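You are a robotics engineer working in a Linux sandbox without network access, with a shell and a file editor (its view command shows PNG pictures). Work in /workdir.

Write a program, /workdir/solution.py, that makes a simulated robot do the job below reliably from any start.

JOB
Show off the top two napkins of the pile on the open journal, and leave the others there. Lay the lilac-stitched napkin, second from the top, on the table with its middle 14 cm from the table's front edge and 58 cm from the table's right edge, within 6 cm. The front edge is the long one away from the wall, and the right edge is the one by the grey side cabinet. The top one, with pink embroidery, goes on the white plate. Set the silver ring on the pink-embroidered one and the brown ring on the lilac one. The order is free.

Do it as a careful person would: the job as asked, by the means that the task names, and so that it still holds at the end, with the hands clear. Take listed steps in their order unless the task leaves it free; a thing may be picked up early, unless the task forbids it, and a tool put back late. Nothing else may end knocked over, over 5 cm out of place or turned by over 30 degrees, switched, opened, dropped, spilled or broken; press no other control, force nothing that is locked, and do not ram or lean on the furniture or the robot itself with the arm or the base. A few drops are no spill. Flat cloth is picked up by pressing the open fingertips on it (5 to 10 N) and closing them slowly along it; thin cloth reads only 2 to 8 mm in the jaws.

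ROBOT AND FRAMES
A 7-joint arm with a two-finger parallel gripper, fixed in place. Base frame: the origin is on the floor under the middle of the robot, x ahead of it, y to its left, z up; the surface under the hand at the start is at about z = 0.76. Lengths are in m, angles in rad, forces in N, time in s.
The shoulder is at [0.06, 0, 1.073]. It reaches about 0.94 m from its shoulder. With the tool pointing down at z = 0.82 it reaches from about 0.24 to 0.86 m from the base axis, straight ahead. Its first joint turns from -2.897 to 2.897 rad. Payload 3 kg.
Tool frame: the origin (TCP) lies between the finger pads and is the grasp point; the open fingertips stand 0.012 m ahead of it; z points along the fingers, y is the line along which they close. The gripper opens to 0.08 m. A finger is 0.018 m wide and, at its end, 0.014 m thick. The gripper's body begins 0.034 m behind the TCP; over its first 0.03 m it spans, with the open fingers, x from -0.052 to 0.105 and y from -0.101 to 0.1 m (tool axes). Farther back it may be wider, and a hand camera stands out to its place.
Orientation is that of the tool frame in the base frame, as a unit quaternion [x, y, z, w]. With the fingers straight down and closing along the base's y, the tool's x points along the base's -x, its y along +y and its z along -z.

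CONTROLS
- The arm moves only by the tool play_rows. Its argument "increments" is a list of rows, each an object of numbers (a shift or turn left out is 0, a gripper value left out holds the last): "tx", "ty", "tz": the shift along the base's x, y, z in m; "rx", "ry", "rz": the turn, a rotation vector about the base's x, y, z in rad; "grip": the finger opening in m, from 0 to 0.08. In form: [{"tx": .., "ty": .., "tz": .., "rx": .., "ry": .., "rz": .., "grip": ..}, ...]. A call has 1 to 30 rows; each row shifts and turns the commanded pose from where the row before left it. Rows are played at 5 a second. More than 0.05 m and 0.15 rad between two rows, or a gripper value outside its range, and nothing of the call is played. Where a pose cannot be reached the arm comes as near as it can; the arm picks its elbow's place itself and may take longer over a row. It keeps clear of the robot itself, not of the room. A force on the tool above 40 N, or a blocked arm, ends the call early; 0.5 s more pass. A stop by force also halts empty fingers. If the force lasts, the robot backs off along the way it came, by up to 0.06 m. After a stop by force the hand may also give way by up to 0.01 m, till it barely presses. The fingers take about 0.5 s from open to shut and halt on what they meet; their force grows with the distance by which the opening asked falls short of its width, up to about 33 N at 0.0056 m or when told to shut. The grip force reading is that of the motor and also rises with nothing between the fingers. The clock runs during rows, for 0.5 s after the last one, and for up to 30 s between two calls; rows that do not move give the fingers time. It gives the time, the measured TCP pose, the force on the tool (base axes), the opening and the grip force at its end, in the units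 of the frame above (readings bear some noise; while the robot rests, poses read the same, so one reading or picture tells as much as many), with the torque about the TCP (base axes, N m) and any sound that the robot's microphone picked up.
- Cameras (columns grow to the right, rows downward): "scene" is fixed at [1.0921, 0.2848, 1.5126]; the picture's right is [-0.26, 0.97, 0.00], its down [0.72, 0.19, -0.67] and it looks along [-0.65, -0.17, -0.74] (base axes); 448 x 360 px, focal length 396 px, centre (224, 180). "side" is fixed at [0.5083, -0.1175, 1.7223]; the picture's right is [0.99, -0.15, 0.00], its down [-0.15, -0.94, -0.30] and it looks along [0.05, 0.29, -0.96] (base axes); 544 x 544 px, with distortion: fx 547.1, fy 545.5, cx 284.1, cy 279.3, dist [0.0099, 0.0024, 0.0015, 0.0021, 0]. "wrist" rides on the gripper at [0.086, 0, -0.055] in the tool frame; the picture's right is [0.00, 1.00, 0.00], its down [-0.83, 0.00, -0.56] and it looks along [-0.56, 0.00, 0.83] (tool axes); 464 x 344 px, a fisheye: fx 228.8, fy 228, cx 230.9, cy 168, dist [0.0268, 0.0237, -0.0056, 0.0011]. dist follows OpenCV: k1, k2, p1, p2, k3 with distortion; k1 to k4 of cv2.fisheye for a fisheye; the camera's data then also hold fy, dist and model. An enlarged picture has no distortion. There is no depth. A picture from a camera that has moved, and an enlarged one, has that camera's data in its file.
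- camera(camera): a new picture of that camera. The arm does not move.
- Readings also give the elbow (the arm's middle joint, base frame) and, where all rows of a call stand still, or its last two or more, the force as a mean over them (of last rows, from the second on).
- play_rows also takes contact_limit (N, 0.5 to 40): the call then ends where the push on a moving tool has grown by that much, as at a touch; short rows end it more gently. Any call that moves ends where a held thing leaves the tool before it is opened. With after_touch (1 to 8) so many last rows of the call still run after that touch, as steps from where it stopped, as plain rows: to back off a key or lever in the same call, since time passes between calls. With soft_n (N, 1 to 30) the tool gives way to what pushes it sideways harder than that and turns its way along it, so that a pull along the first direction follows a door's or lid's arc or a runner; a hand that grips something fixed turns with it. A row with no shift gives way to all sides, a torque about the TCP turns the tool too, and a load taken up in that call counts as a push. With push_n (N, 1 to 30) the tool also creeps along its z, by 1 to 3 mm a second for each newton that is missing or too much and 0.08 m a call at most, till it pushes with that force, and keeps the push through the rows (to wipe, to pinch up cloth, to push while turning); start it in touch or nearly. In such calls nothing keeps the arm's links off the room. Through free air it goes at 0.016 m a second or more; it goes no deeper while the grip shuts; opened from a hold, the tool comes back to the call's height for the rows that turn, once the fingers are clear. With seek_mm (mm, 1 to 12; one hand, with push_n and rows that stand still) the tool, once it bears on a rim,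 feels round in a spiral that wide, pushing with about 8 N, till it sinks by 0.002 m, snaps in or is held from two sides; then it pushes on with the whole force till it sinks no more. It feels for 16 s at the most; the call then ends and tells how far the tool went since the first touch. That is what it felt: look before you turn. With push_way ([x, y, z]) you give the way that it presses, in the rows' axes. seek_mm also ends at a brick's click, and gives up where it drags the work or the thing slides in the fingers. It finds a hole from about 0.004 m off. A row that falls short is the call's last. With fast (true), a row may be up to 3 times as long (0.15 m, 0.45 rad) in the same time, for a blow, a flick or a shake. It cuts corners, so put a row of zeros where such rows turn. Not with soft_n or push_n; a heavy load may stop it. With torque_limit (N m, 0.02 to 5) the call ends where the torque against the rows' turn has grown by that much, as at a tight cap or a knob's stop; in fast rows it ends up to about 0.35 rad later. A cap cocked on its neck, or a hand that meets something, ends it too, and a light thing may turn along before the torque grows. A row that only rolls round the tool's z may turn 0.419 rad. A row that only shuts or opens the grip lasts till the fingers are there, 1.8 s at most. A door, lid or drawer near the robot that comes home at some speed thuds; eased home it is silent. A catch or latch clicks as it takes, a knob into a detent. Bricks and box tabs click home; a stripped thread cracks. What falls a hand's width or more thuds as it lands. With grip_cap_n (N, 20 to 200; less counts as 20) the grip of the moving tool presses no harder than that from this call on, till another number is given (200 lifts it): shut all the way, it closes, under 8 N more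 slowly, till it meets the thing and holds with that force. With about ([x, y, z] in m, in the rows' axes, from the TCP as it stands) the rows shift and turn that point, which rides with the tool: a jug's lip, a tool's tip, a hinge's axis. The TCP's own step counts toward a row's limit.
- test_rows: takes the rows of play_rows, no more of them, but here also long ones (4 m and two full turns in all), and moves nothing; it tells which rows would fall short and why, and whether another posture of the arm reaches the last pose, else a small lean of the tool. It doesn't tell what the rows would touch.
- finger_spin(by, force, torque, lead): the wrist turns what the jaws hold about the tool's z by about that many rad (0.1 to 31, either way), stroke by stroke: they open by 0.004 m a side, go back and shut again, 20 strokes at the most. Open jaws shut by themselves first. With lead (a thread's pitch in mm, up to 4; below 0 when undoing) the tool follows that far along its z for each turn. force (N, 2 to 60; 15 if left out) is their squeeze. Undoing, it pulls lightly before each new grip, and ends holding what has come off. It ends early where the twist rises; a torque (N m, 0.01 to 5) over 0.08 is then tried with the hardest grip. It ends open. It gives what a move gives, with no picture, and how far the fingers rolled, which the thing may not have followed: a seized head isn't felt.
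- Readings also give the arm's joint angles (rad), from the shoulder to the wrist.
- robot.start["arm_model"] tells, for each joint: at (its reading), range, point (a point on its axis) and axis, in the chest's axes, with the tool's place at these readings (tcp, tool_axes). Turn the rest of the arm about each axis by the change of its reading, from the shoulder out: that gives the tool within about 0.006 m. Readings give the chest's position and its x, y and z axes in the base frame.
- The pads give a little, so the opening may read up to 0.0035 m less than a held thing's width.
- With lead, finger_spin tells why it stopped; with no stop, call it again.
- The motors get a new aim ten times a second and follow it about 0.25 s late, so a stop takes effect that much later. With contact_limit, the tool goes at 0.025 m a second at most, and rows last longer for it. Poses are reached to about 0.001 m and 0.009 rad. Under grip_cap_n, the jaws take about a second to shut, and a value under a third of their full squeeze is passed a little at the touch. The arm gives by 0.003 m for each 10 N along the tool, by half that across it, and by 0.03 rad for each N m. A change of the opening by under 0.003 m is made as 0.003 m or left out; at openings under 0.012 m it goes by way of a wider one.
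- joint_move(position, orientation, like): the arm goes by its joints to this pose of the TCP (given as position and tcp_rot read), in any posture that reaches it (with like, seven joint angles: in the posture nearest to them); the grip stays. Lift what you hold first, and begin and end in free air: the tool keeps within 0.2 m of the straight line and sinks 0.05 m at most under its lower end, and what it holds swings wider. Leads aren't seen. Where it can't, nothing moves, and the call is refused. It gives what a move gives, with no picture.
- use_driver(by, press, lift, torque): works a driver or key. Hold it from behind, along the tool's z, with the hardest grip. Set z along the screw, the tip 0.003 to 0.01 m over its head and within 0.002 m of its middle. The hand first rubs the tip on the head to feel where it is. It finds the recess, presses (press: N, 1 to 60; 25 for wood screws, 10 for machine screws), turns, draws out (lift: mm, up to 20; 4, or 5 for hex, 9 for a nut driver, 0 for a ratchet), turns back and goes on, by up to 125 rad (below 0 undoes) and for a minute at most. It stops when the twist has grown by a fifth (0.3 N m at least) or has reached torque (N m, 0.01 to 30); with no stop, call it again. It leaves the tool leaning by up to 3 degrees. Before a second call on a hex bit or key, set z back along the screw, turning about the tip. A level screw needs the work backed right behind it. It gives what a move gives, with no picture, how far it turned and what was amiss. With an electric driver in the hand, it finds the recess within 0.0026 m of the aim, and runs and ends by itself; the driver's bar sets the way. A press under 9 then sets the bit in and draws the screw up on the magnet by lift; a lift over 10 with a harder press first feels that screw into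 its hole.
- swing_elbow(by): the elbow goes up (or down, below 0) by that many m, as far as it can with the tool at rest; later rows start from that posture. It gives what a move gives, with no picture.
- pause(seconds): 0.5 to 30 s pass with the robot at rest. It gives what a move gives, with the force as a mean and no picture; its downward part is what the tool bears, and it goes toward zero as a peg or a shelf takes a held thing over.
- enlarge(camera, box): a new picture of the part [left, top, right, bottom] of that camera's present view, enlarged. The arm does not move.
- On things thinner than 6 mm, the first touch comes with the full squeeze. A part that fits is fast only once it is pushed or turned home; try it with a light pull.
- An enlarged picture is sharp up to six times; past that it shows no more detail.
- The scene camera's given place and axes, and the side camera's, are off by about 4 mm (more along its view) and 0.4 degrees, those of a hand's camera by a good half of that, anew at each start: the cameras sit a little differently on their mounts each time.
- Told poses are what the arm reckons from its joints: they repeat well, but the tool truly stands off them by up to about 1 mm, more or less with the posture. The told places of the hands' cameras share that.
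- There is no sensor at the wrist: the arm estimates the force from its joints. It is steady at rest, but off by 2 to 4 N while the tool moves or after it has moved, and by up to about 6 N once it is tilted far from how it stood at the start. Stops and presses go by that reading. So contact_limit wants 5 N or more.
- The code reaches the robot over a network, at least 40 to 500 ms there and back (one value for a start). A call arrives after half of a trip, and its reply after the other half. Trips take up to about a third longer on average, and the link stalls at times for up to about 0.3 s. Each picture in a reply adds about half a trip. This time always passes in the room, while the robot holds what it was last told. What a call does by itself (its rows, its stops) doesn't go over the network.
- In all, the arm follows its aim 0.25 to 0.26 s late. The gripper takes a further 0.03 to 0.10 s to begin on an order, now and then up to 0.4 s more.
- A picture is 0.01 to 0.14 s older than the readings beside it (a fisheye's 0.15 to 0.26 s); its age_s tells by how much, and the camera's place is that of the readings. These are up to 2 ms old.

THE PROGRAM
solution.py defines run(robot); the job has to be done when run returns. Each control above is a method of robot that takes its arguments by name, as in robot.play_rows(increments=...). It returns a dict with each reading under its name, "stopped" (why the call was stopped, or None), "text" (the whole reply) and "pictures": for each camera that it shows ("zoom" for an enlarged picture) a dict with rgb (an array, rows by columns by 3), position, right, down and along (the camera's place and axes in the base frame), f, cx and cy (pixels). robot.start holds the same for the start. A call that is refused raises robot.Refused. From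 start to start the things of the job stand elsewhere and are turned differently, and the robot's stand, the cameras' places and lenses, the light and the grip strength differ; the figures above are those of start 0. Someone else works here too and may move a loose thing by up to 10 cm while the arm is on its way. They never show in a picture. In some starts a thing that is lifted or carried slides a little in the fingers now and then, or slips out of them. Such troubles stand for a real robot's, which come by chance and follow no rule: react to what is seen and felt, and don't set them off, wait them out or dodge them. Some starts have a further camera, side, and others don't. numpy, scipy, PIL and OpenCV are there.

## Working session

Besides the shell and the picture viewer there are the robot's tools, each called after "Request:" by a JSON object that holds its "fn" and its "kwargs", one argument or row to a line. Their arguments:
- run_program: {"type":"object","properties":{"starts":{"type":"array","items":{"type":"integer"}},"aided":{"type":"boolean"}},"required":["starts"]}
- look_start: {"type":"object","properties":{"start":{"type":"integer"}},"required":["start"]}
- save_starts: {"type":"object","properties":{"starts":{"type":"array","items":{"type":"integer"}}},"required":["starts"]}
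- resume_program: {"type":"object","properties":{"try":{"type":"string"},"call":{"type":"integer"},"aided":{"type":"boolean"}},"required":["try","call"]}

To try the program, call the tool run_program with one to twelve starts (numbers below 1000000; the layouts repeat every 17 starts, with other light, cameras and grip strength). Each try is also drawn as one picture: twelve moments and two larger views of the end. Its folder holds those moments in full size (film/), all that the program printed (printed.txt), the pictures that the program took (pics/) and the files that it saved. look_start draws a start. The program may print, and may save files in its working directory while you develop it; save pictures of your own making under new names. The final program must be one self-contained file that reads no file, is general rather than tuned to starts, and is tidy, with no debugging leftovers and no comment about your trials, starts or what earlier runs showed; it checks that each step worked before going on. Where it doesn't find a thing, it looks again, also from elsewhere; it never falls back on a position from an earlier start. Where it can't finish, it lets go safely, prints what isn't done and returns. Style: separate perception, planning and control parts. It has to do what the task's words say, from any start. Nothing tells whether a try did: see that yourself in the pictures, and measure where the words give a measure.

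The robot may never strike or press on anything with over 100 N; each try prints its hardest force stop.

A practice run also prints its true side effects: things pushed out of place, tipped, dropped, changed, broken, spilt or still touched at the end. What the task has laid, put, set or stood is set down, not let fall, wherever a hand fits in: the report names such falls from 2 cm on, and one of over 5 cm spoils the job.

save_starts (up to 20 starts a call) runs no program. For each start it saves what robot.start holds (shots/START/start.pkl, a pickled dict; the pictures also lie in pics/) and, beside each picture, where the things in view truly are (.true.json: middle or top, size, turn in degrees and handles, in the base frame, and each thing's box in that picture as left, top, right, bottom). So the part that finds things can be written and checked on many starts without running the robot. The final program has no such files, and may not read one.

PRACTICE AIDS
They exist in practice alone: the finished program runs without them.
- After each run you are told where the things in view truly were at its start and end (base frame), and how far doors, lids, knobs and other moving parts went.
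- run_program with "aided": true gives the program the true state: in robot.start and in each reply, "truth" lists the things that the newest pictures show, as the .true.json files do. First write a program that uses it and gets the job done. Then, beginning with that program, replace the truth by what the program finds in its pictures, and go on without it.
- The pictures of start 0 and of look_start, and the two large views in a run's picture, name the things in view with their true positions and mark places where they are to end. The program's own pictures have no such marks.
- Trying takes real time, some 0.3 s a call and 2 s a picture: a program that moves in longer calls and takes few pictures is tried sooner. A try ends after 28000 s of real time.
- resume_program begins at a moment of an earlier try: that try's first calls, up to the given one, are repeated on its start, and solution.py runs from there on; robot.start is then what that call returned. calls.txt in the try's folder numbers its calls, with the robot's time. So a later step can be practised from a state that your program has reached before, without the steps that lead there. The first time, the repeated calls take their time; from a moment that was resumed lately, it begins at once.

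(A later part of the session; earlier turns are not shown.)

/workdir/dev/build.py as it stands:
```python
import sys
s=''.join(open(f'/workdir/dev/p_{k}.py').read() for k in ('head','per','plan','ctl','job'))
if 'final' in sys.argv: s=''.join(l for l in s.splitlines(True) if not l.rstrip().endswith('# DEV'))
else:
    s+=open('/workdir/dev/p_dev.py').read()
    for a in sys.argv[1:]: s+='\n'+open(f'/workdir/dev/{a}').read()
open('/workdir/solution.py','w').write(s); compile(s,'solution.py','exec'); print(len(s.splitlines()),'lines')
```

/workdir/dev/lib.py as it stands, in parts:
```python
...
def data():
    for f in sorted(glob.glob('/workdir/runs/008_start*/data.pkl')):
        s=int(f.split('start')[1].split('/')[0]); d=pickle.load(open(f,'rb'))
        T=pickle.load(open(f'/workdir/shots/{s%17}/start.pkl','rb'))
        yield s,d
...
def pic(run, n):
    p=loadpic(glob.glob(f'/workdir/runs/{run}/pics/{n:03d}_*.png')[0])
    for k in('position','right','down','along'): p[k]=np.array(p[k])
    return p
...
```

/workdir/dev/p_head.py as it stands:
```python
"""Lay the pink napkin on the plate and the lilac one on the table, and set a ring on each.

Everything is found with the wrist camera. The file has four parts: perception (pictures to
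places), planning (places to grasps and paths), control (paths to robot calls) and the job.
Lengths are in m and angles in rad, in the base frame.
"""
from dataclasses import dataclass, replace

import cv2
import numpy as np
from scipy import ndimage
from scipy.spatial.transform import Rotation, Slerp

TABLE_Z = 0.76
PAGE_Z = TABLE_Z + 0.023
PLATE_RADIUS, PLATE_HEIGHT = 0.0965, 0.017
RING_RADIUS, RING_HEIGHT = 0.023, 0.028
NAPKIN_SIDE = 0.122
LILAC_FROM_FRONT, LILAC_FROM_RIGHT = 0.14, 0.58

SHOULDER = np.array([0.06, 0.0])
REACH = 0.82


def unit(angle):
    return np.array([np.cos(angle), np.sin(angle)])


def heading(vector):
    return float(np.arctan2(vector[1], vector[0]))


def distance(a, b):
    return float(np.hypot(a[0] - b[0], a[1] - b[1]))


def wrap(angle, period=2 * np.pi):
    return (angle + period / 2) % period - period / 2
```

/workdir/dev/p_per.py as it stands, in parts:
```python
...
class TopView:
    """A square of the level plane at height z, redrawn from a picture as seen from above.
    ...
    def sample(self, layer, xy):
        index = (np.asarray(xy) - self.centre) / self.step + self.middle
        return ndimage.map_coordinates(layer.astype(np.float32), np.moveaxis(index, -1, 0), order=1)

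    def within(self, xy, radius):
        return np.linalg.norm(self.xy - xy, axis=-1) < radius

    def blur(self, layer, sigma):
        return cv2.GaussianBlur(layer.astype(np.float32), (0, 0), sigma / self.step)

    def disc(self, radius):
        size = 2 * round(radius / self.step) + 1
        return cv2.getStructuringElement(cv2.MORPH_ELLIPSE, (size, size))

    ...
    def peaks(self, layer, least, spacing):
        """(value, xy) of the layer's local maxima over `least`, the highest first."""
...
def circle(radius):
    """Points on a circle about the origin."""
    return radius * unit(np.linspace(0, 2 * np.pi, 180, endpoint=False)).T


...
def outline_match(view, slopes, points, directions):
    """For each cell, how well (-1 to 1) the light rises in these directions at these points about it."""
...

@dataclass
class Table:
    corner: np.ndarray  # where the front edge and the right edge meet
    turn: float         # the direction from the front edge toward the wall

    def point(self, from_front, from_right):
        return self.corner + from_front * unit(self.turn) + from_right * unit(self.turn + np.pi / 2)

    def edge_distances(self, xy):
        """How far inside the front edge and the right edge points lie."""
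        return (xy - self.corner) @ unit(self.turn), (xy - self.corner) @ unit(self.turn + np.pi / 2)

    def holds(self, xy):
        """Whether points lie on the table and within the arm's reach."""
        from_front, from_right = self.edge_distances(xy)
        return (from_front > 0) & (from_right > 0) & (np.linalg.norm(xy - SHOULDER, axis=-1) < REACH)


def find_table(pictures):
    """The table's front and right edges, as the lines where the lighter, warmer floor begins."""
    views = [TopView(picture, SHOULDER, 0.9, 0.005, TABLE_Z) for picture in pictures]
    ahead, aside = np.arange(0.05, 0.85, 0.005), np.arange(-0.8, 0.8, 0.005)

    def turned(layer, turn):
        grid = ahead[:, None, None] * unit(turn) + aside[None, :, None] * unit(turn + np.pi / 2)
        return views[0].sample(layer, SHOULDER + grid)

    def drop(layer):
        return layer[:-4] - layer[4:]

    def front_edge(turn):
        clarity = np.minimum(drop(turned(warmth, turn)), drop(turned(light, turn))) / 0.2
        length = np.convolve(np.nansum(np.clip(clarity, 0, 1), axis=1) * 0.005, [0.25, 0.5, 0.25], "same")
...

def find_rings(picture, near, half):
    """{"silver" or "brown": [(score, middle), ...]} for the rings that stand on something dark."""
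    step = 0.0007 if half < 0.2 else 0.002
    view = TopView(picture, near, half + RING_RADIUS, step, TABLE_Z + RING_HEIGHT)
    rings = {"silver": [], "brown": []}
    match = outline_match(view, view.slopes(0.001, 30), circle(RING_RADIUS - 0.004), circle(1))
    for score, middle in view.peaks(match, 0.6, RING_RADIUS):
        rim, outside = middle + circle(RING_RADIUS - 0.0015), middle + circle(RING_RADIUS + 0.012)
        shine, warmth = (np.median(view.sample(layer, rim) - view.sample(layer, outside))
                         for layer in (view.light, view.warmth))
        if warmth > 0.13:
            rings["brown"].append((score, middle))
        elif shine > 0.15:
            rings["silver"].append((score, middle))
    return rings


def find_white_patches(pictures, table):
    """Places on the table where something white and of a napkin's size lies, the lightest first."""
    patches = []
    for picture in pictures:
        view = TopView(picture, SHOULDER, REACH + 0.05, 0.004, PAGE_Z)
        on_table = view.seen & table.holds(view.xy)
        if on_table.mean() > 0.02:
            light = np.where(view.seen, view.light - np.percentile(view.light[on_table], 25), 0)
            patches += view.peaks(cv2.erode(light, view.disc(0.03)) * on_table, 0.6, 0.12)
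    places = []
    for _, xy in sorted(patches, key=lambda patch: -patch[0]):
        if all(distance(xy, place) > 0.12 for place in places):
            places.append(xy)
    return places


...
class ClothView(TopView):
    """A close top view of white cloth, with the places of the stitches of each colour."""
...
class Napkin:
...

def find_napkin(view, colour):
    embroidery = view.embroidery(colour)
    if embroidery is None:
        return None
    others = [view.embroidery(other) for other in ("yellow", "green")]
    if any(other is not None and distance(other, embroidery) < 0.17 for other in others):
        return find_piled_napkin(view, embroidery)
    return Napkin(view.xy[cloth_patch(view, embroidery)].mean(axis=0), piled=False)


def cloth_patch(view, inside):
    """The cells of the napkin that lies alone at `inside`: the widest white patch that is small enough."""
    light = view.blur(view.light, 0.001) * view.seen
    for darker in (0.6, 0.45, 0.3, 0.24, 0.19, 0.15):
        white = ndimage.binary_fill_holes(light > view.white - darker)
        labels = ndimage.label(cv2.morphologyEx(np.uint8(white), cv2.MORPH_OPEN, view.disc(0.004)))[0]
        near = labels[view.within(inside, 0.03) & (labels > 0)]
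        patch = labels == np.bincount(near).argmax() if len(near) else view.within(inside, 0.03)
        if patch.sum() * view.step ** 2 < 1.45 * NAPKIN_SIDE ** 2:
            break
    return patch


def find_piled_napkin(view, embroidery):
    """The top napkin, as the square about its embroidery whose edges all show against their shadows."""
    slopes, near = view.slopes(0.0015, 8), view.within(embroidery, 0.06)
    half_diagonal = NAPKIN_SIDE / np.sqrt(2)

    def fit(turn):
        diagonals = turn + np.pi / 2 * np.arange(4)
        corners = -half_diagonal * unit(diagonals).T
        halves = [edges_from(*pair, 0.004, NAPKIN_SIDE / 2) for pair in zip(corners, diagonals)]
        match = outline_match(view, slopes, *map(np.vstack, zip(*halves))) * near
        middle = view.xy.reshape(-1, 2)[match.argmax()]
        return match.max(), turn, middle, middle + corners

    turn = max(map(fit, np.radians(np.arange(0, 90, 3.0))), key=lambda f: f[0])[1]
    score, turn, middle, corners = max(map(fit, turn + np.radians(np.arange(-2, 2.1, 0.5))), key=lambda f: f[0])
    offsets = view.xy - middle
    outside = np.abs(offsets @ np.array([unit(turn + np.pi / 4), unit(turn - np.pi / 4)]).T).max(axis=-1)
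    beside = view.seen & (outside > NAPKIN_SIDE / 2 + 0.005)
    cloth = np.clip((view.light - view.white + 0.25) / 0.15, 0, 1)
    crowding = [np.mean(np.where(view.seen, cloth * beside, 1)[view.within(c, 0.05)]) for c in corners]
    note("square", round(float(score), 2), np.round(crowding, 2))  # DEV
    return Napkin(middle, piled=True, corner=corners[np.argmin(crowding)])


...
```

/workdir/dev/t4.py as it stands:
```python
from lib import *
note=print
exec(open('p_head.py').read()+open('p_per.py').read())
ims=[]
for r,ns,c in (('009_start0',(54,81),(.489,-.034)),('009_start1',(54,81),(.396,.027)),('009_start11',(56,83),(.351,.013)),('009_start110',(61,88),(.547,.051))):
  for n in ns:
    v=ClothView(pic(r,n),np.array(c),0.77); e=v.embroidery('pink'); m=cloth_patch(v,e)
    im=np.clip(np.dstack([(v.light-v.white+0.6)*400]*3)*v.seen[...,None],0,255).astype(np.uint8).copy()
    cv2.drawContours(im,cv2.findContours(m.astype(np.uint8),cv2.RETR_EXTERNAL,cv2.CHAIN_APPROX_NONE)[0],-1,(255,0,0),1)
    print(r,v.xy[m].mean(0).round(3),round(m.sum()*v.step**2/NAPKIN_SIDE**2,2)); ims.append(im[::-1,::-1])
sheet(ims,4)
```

View /workdir/pics/t.png

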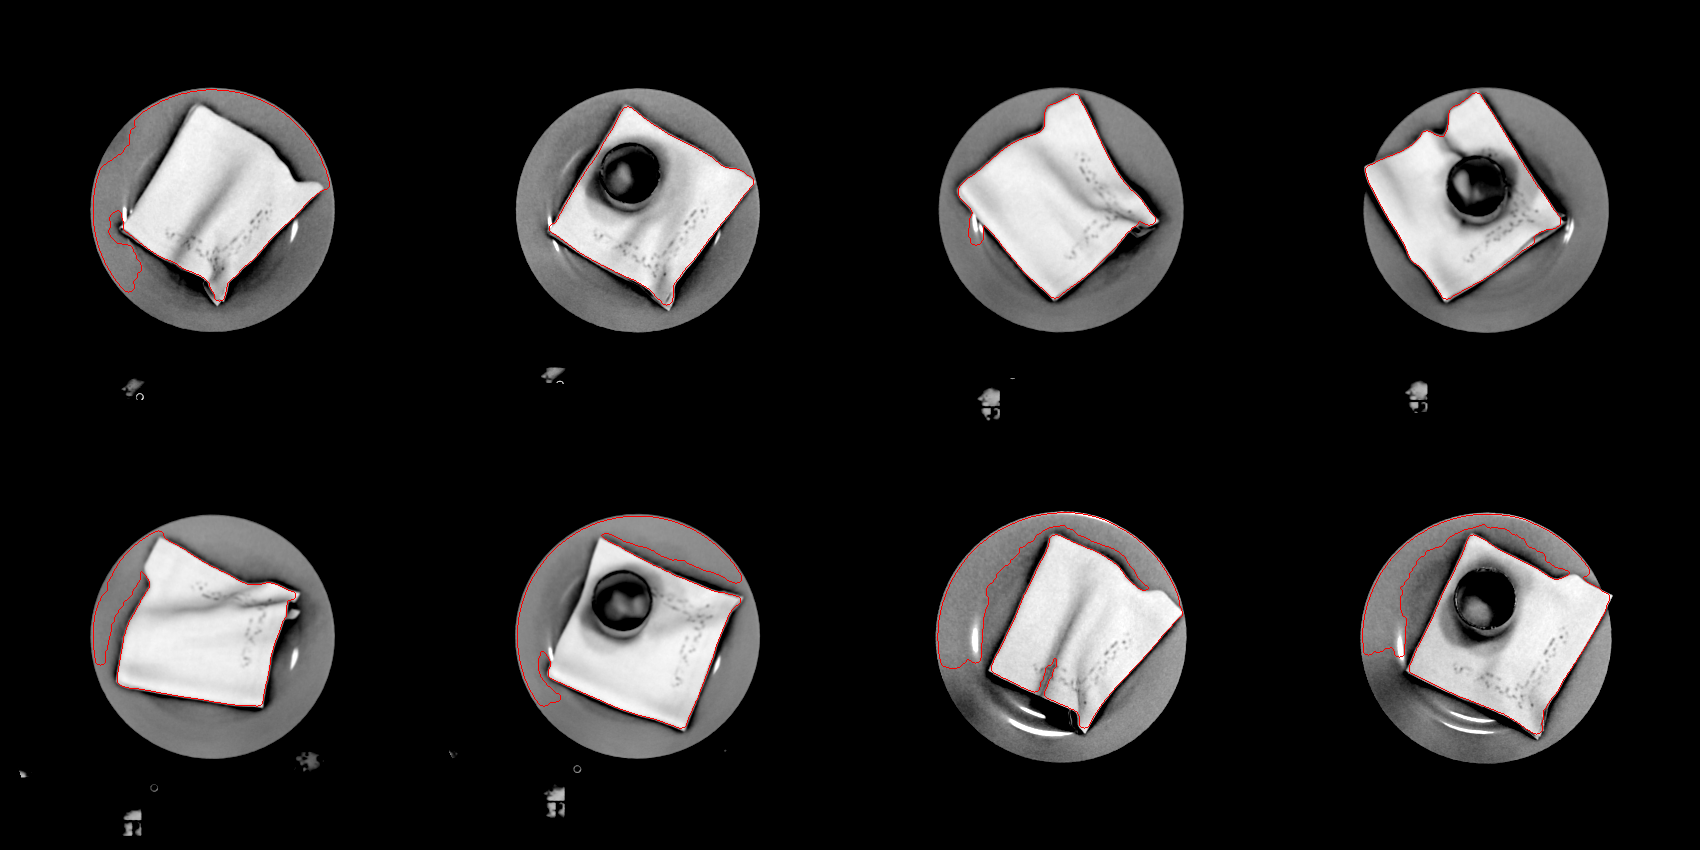

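```bash
cd /workdir/dev
python3 - <<'EOF'
s=open('p_per.py').read()
a=s.index('def find_rings'); b=s.index('def find_white_patches')
s=s[:a]+'''def find_rings(picture, near, half, foot=TABLE_Z):
    """{"silver" or "brown": [(score, middle), ...]}: upright rings, found by their round rims.

    A rim is lighter than the table and darker than a napkin, so its edges count either way round.
    """
    view = TopView(picture, near, half + RING_RADIUS, 0.0006 if half < 0.2 else 0.0015, foot + RING_HEIGHT)
    slopes = view.slopes(0.0007 if half < 0.2 else 0.001, 25)
    doubled = (slopes[0] + 1j * slopes[1]) ** 2
    rim = np.vstack([circle(RING_RADIUS - inset) for inset in (0.0, 0.003, 0.004)])
    across = unit(2 * np.arctan2(rim[:, 1], rim[:, 0])).T
    rings = {"silver": [], "brown": []}
    for score, middle in view.peaks(outline_match(view, [doubled.real, doubled.imag], rim, across), 0.3, 0.035):
        top, inside, outside = (middle + circle(RING_RADIUS + more) for more in (-0.0015, -0.012, 0.012))
        warmth = np.median(view.sample(view.warmth, top)) - np.median(view.sample(view.warmth, outside))
        light = [np.median(view.sample(view.light, points)) for points in (top, inside, outside)]
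        rings["brown" if warmth > 0.13 else "silver"].append((score, middle, warmth, light[0] - light[1], light[1] - light[2]))
    return rings


'''+s[b:]
s=s.replace("for darker in (0.6, 0.45, 0.3, 0.24, 0.19, 0.15):","for darker in (0.7, 0.17):")
open('p_per.py','w').write(s)
EOF
python3 t4.py
cat > t5.py <<'EOF'
from lib import *
note=print
exec(open('p_head.py').read()+open('p_per.py').read())
good={'silver':[],'brown':[]}; bad=[]
def add(tag,out,R,tb=None):
    for k in out:
        for r in out[k]:
            if tb and not tb.holds(r[1]): continue
            if k in R and distance(r[1],R[k])<0.015: good[k].append((tag,r[0],*r[2:],distance(r[1],R[k])*1000))
            else: bad.append((tag,k,r[1].round(3).tolist(),np.round([r[0],*r[2:]],2).tolist(),round(min(distance(r[1],x) for x in R.values()),3)))
for s,d in data():
    S=[p for t,p,_,_ in d['pics'] if t=='survey']; tb=find_table(S)
    R={k:np.array(t['centre'][:2]) for k,t in zip(('silver','brown'),[t for t in d['truth'] if 'ring' in t['name']])}
    for p in S: add('survey',find_rings(p,SHOULDER,REACH),R,tb)
    for k,g in(('silver','ring0'),('brown','ring1')):
        add('close',find_rings([p for t,p,_,_ in d['pics'] if t==g][0],R[k]+.01,.15),R,tb)
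for k in good:
    for tag in('survey','close'):
        a=np.array([g[1:] for g in good[k] if g[0]==tag]); print(k,tag,len(a)); print(np.percentile(a,[0,10,50,90,100],axis=0).T.round(2))
print(len(bad)); [print(b) for b in sorted(bad,key=lambda b:-b[3][0])[:25]]
f=lambda o:[(k[0],r[1].round(3).tolist(),np.round([r[0],*r[2:]],2).tolist()) for k in o for r in o[k]]
for r,n,c,z in [('009_start0',66,(.501,.206),0),('009_start0',124,(.4,.208),0),('009_start0',80,(.511,-.028),.008),('009_start0',81,(.511,-.028),.008),('009_start1',80,(.407,.034),.008),('009_start1',81,(.407,.034),.008),('009_start11',82,(.372,.025),.008),('009_start11',83,(.372,.025),.008),('009_start110',87,(.571,.05),.008),('009_start110',88,(.571,.05),.008),('009_start0',136,(.499,.378),.002),('009_start0',137,(.499,.378),.002),('009_start1',205,(.362,.351),0),('009_start1',209,(.362,.351),0),('009_start11',162,(.39,.428),.002),('009_start11',165,(.39,.428),.002),('009_start11',169,(.39,.428),.002),('009_start110',153,(.156,.563),0)]:
    print(r,n,c,f(find_rings(pic(r,n),np.array(c),.12,TABLE_Z+z)))
EOF
python3 t5.py
```

```text
009_start0 [ 0.502 -0.038] 0.75
009_start0 [ 0.489 -0.049] 0.63
009_start1 [0.406 0.034] 0.84
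009_start1 [0.391 0.059] 0.54
009_start11 [0.353 0.025] 0.75
009_start11 [0.336 0.003] 0.63
009_start110 [0.556 0.035] 0.76
009_start110 [0.538 0.025] 0.64
silver survey 33
[[ 0.56  0.61  0.68  0.71  0.79]
 [-0.06 -0.05 -0.02  0.    0.05]
 [ 0.55  0.86  1.2   1.56  1.75]
 [-1.59 -1.41 -1.01 -0.81 -0.81]
 [ 1.12  2.58  5.83 10.3  13.29]]
silver close 14
[[ 0.46  0.83  0.92  0.95  0.95]
 [-0.09 -0.06 -0.05 -0.02  0.03]
 [ 1.56  1.58  1.7   2.03  2.36]
 [-1.47 -1.15 -0.91 -0.8   2.01]
 [ 0.45  0.66  1.6   3.8   6.16]]
brown survey 32
[[ 0.66  0.68  0.72  0.76  0.79]
 [ 0.13  0.16  0.19  0.22  0.23]
 [ 0.62  0.66  0.87  1.18  1.31]
 [-1.39 -1.31 -1.   -0.75 -0.67]
 [ 0.71  1.21  2.91  6.47  9.55]]
brown close 16
[[ 0.48  0.69  0.83  0.86  0.89]
 [ 0.19  0.22  0.25  0.27  0.3 ]
 [ 0.81  0.85  0.95  1.27  1.5 ]
 [-1.19 -1.05 -0.85 -0.74  2.09]
 [ 0.89  1.08  1.79  3.07  4.6 ]]
90
('survey', 'silver', [0.508, 0.675], [0.83, -0.09, 0.44, -1.44], 0.315)
('survey', 'silver', [0.519, 0.663], [0.8, -0.12, 0.31, -1.33], 0.317)
('survey', 'silver', [0.394, 0.522], [0.74, 0.1, 1.11, -1.23], 0.004)
('survey', 'silver', [0.777, 0.363], [0.65, -0.08, 0.44, -1.18], 0.29)
('survey', 'silver', [0.536, 0.66], [0.61, -0.07, 0.28, -1.26], 0.33)
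('survey', 'silver', [0.641, 0.387], [0.49, -0.24, 0.4, -0.6], 0.202)
('survey', 'silver', [0.644, 0.37], [0.48, -0.04, 0.95, -1.03], 0.189)
('survey', 'silver', [0.653, 0.027], [0.48, -0.06, 0.44, -0.58], 0.356)
('survey', 'silver', [0.612, 0.058], [0.47, -0.14, 0.54, -0.57], 0.25)
('survey', 'silver', [0.595, 0.366], [0.46, -0.09, 0.58, -0.71], 0.145)
('survey', 'silver', [0.601, 0.033], [0.45, -0.06, 0.33, -0.43], 0.233)
('survey', 'silver', [0.657, 0.386], [0.45, -0.29, 0.37, -0.55], 0.109)
('survey', 'silver', [0.642, 0.386], [0.45, -0.29, 0.29, -0.57], 0.177)
('survey', 'silver', [0.65, 0.032], [0.45, -0.09, 0.39, -0.54], 0.178)
('survey', 'silver', [0.7, 0.388], [0.44, -0.34, 0.44, -0.48], 0.27)
('survey', 'silver', [0.692, 0.364], [0.44, -0.08, 0.91, -0.95], 0.248)
('survey', 'silver', [0.363, 0.562], [0.44, -0.36, 0.15, -0.5], 0.132)
('close', 'silver', [0.469, 0.28], [0.44, 0.01, 0.19, -0.46], 0.024)
('survey', 'silver', [0.594, 0.435], [0.43, -0.24, 0.51, -0.64], 0.27)
('survey', 'silver', [0.447, 0.479], [0.43, -0.17, 0.22, -0.52], 0.242)
('survey', 'silver', [0.594, 0.388], [0.42, -0.21, 0.54, -0.79], 0.163)
('survey', 'silver', [0.654, 0.022], [0.42, -0.08, 0.26, -0.35], 0.361)
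('survey', 'silver', [0.632, 0.303], [0.42, -0.28, 0.42, -0.5], 0.26)
('survey', 'silver', [0.708, 0.008], [0.41, -0.16, 0.47, -0.51], 0.287)
('survey', 'silver', [0.645, 0.364], [0.41, -0.03, 0.86, -0.86], 0.096)
009_start0 66 (0.501, 0.206) [('s', [0.499, 0.205], [0.83, -0.04, 1.83, -1.3]), ('b', [0.401, 0.207], [0.54, 0.19, 1.23, -1.05])]
009_start0 124 (0.4, 0.208) [('s', [0.471, 0.288], [0.36, -0.09, -0.3, 1.45]), ('b', [0.398, 0.207], [0.76, 0.21, 1.21, -1.22])]
009_start0 80 (0.511, -0.028) [('s', [0.509, -0.029], [0.52, 0.02, 0.27, -0.58])]
009_start0 81 (0.511, -0.028) [('s', [0.509, -0.028], [0.62, 0.03, 0.22, -0.55]), ('s', [0.474, 0.006], [0.31, 0.01, -0.19, 0.26])]
009_start1 80 (0.407, 0.034) [('s', [0.406, 0.035], [0.47, 0.01, 0.22, -0.54]), ('s', [0.448, 0.037], [0.36, 0.0, -0.29, 0.31])]
009_start1 81 (0.407, 0.034) [('s', [0.409, 0.032], [0.56, 0.03, -0.01, -0.43]), ('s', [0.45, 0.036], [0.46, 0.0, -0.32, 0.34])]
009_start11 82 (0.372, 0.025) [('s', [0.37, 0.024], [0.5, 0.02, 0.17, -0.43])]
009_start11 83 (0.372, 0.025) [('s', [0.374, 0.023], [0.66, 0.0, 0.08, -0.38])]
009_start110 87 (0.571, 0.05) [('s', [0.569, 0.051], [0.54, 0.0, 0.43, -0.64]), ('s', [0.651, 0.019], [0.34, -0.23, 0.19, -1.48]), ('s', [0.689, 0.056], [0.34, -0.15, 0.57, -0.5])]
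009_start110 88 (0.571, 0.05) [('s', [0.561, 0.051], [0.64, 0.05, 0.14, -0.55]), ('s', [0.685, 0.049], [0.34, -0.13, 0.21, -0.61]), ('s', [0.657, 0.019], [0.34, -0.23, 0.04, -1.44]), ('s', [0.522, 0.085], [0.3, 0.0, -0.21, 0.25])]
009_start0 136 (0.499, 0.378) [('s', [0.499, 0.377], [0.85, 0.12, -0.07, -0.67]), ('s', [0.512, 0.333], [0.31, -0.07, -0.19, 1.37]), ('s', [0.526, 0.405], [0.3, -0.03, -0.85, 1.42])]
009_start0 137 (0.499, 0.378) [('b', [0.499, 0.378], [0.84, 0.22, -0.28, -0.71])]
009_start1 205 (0.362, 0.351) [('s', [0.415, 0.387], [0.34, -0.03, -0.12, 1.48]), ('s', [0.405, 0.459], [0.3, -0.03, -0.13, 1.46]), ('b', [0.361, 0.35], [0.85, 0.25, 1.12, -1.15])]
009_start1 209 (0.362, 0.351) [('s', [0.361, 0.35], [0.84, 0.09, 1.65, -1.74])]
009_start11 162 (0.39, 0.428) [('s', [0.391, 0.426], [0.87, 0.1, -0.08, -0.72]), ('s', [0.413, 0.46], [0.39, -0.05, -0.36, 1.43])]
009_start11 165 (0.39, 0.428) [('s', [0.387, 0.423], [0.86, 0.04, 0.02, -0.56]), ('s', [0.415, 0.462], [0.4, -0.05, -0.18, 1.41]), ('s', [0.427, 0.387], [0.37, -0.05, -0.2, 1.38])]
009_start11 169 (0.39, 0.428) [('s', [0.393, 0.428], [0.9, 0.07, -0.08, -0.63]), ('s', [0.427, 0.463], [0.36, -0.04, -0.13, 1.31]), ('s', [0.356, 0.451], [0.33, -0.01, -0.28, 1.16]), ('s', [0.436, 0.388], [0.32, -0.05, -0.2, 1.34])]
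009_start110 153 (0.156, 0.563) [('b', [0.154, 0.562], [0.71, 0.36, 0.99, -0.84])]
```

```bash
cd /workdir/dev; python3 - <<'EOF'
s=open('p_per.py').read()
a=s.index('def find_rings'); b=s.index('def find_white_patches')
s=s[:a]+'''@dataclass
class Ring:
    score: float
    xy: np.ndarray
    kind: str  # "silver", "brown", or None where the colour is unclear


def find_rings(picture, near, half, foot):
    """Upright rings, the clearest first, found by their round rims and their shaded insides.

    A rim is lighter than the table and darker than a napkin, so its edges count either way round.
    """
    step, sigma, least = (0.0006, 0.0007, 0.42) if half < 0.2 else (0.0015, 0.001, 0.52)
    view = TopView(picture, near, half + RING_RADIUS, step, foot + RING_HEIGHT)
    slopes = view.slopes(sigma, 25)
    doubled = (slopes[0] + 1j * slopes[1]) ** 2
    rim = np.vstack([circle(RING_RADIUS - inset) for inset in (0.0, 0.003, 0.004)])
    across = unit(2 * np.arctan2(rim[:, 1], rim[:, 0])).T
    rings = []
    for score, xy in view.peaks(outline_match(view, [doubled.real, doubled.imag], rim, across), least, 0.035):
        outside = xy + circle(RING_RADIUS + 0.012)
        shade, shine, warmth = (
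            np.median(view.sample(layer, xy + circle(RING_RADIUS - inset)) - view.sample(layer, outside))
            for layer, inset in ((view.light, 0.012), (view.light, 0.0015), (view.warmth, 0.0015)))
        if shade < -0.2:
            kind = "brown" if warmth > 0.12 else "silver" if abs(warmth + 0.03) < 0.11 and shine > -0.6 else None
            rings.append(Ring(score, xy, kind))
            note("   circle", round(score, 2), xy.round(3), kind, np.round([shade, shine, warmth], 2))  # DEV
    return rings


'''+s[b:]
a=s.index('def find_napkin'); b=s.index('def find_piled_napkin')
s=s[:a]+'''def find_napkin(view, colour):
    embroidery = view.embroidery(colour)
    if embroidery is None:
        return None
    others = [view.embroidery(other) for other in ("yellow", "green")]
    if any(other is not None and distance(other, embroidery) < 0.17 for other in others):
        return find_piled_napkin(view, embroidery)
    return find_lone_napkin(view, embroidery)


def find_lone_napkin(view, inside):
    """The white patch at `inside`: against the dark table, or failing that against the plate or the page."""
    light = view.blur(view.light, 0.001) * view.seen
    for darker in (0.7, 0.21):
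        white = cv2.morphologyEx(np.uint8(light > view.white - darker), cv2.MORPH_CLOSE, view.disc(0.003))
        labels = ndimage.label(cv2.morphologyEx(np.uint8(ndimage.binary_fill_holes(white)), cv2.MORPH_OPEN,
                                                view.disc(0.007)))[0]
        near = labels[view.within(inside, 0.03) & (labels > 0)]
        if len(near) == 0:
            return None
        outline = cv2.moments(cv2.convexHull(np.float32(view.xy[labels == np.bincount(near).argmax()] * 1000)))
        if outline["m00"] * 1e-6 < 1.5 * NAPKIN_SIDE ** 2:
            break
    note("   patch", darker, round(outline["m00"] * 1e-6 / NAPKIN_SIDE ** 2, 2))  # DEV
    return Napkin(np.array([outline["m10"], outline["m01"]]) / outline["m00"] / 1000, piled=False)


'''+s[b:]
open('p_per.py','w').write(s)
EOF
cat > t4.py <<'EOF'
from lib import *
note=lambda *a:print(*a,end=' | ')
exec(open('p_head.py').read()+open('p_per.py').read())
for r,ns,c,t in (('009_start0',(54,81),(.489,-.034),(.492,-.041)),('009_start1',(54,81),(.396,.027),(.403,.043)),('009_start11',(56,83),(.351,.013),(.352,.008)),('009_start110',(61,88),(.547,.051),(.549,.036))):
  for n in ns:
    v=ClothView(pic(r,n),np.array(c),0.77); print(r,((find_napkin(v,'pink').middle-t)*1000).round()); find_rings(pic(r,n),np.array(c),.15,.768); print()
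for r,n,t in (('009_start0',116,(.489,.381)),('009_start0',137,(.489,.381)),('009_start1',143,(.389,.433)),('009_start11',138,(.388,.426)),('009_start110',145,(.207,.399)),('009_start110',166,(.207,.399))):
    v=ClothView(pic(r,n),np.array(t),0.77); print(r,((find_napkin(v,'lilac').middle-t)*1000).round()); find_rings(pic(r,n),np.array(t),.15,.762); print()
note=lambda *a:0
for s,d in data():
    S=[p for t,p,_,_ in d['pics'] if t=='survey']; tb=find_table(S)
    R={k:np.array(t['centre'][:2]) for k,t in zip(('silver','brown'),[t for t in d['truth'] if 'ring' in t['name']])}
    out=[r for p in S for r in find_rings(p,SHOULDER,REACH,TABLE_Z) if tb.holds(r.xy)]+[r for t,p,_,_ in d['pics'] if t in('ring0z','ring1z','pilez','journalz') for r in find_rings(p,p['position'][:2]+.3*p['along'][:2],.15,TABLE_Z)]
    print(s,[(k,sum(r.kind==k and distance(r.xy,R[k])<.015 for r in out)) for k in R],'bad',[(r.kind,round(r.score,2),r.xy.round(2).tolist()) for r in out if r.kind and distance(r.xy,R[r.kind])>.015])
EOF
python3 t4.py
```

```text
   patch 0.21 0.87 | 009_start0 [7. 4.]

   patch 0.21 0.79 | 009_start0 [-5. -5.]
   circle 0.62 [ 0.512 -0.03 ] silver [-0.53 -0.29  0.01] | 
   patch 0.21 0.93 | 009_start1 [ 4. -9.]

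   patch 0.21 0.96 | 009_start1 [5. 5.]
   circle 0.56 [0.404 0.035] silver [-0.45 -0.31  0.01] | 
   patch 0.21 0.88 | 009_start11 [ 6. 13.]
   circle 0.43 [0.205 0.012] silver [-0.54  0.27  0.  ] | 
   patch 0.21 0.96 | 009_start11 [-0.  2.]
   circle 0.66 [0.374 0.023] silver [-0.27 -0.2   0.01] |    circle 0.44 [0.22  0.015] silver [-0.39  0.    0.  ] | 
   patch 0.21 0.86 | 009_start110 [ 6. -1.]

   patch 0.21 1.04 | 009_start110 [ 2. -4.]
   circle 0.64 [0.562 0.051] silver [-0.69 -0.46  0.05] | 
   patch 0.7 0.85 | 009_start0 [ 6. -5.]

   patch 0.7 0.91 | 009_start0 [ 1. -2.]
   circle 0.84 [0.499 0.378] brown [-0.74 -0.95  0.2 ] | 
   patch 0.7 0.85 | 009_start1 [-2. -1.]

   patch 0.7 0.86 | 009_start11 [ 4. -1.]

   patch 0.7 0.85 | 009_start110 [ 6. -2.]
   circle 0.55 [0.152 0.56 ] brown [-0.61  0.36  0.12] | 
   patch 0.7 0.89 | 009_start110 [ 0. -3.]
   circle 0.75 [0.211 0.391] silver [-0.57 -0.47  0.08] | 
102 [('silver', 6), ('brown', 5)] bad []
103 [('silver', 5), ('brown', 4)] bad []
105 [('silver', 5), ('brown', 6)] bad [('silver', 0.65, [0.78, 0.36])]
106 [('silver', 6), ('brown', 5)] bad []
108 [('silver', 5), ('brown', 2)] bad []
109 [('silver', 4), ('brown', 5)] bad []
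110 [('silver', 4), ('brown', 4)] bad []
113 [('silver', 6), ('brown', 4)] bad []
115 [('silver', 5), ('brown', 4)] bad []
116 [('silver', 2), ('brown', 4)] bad []
```

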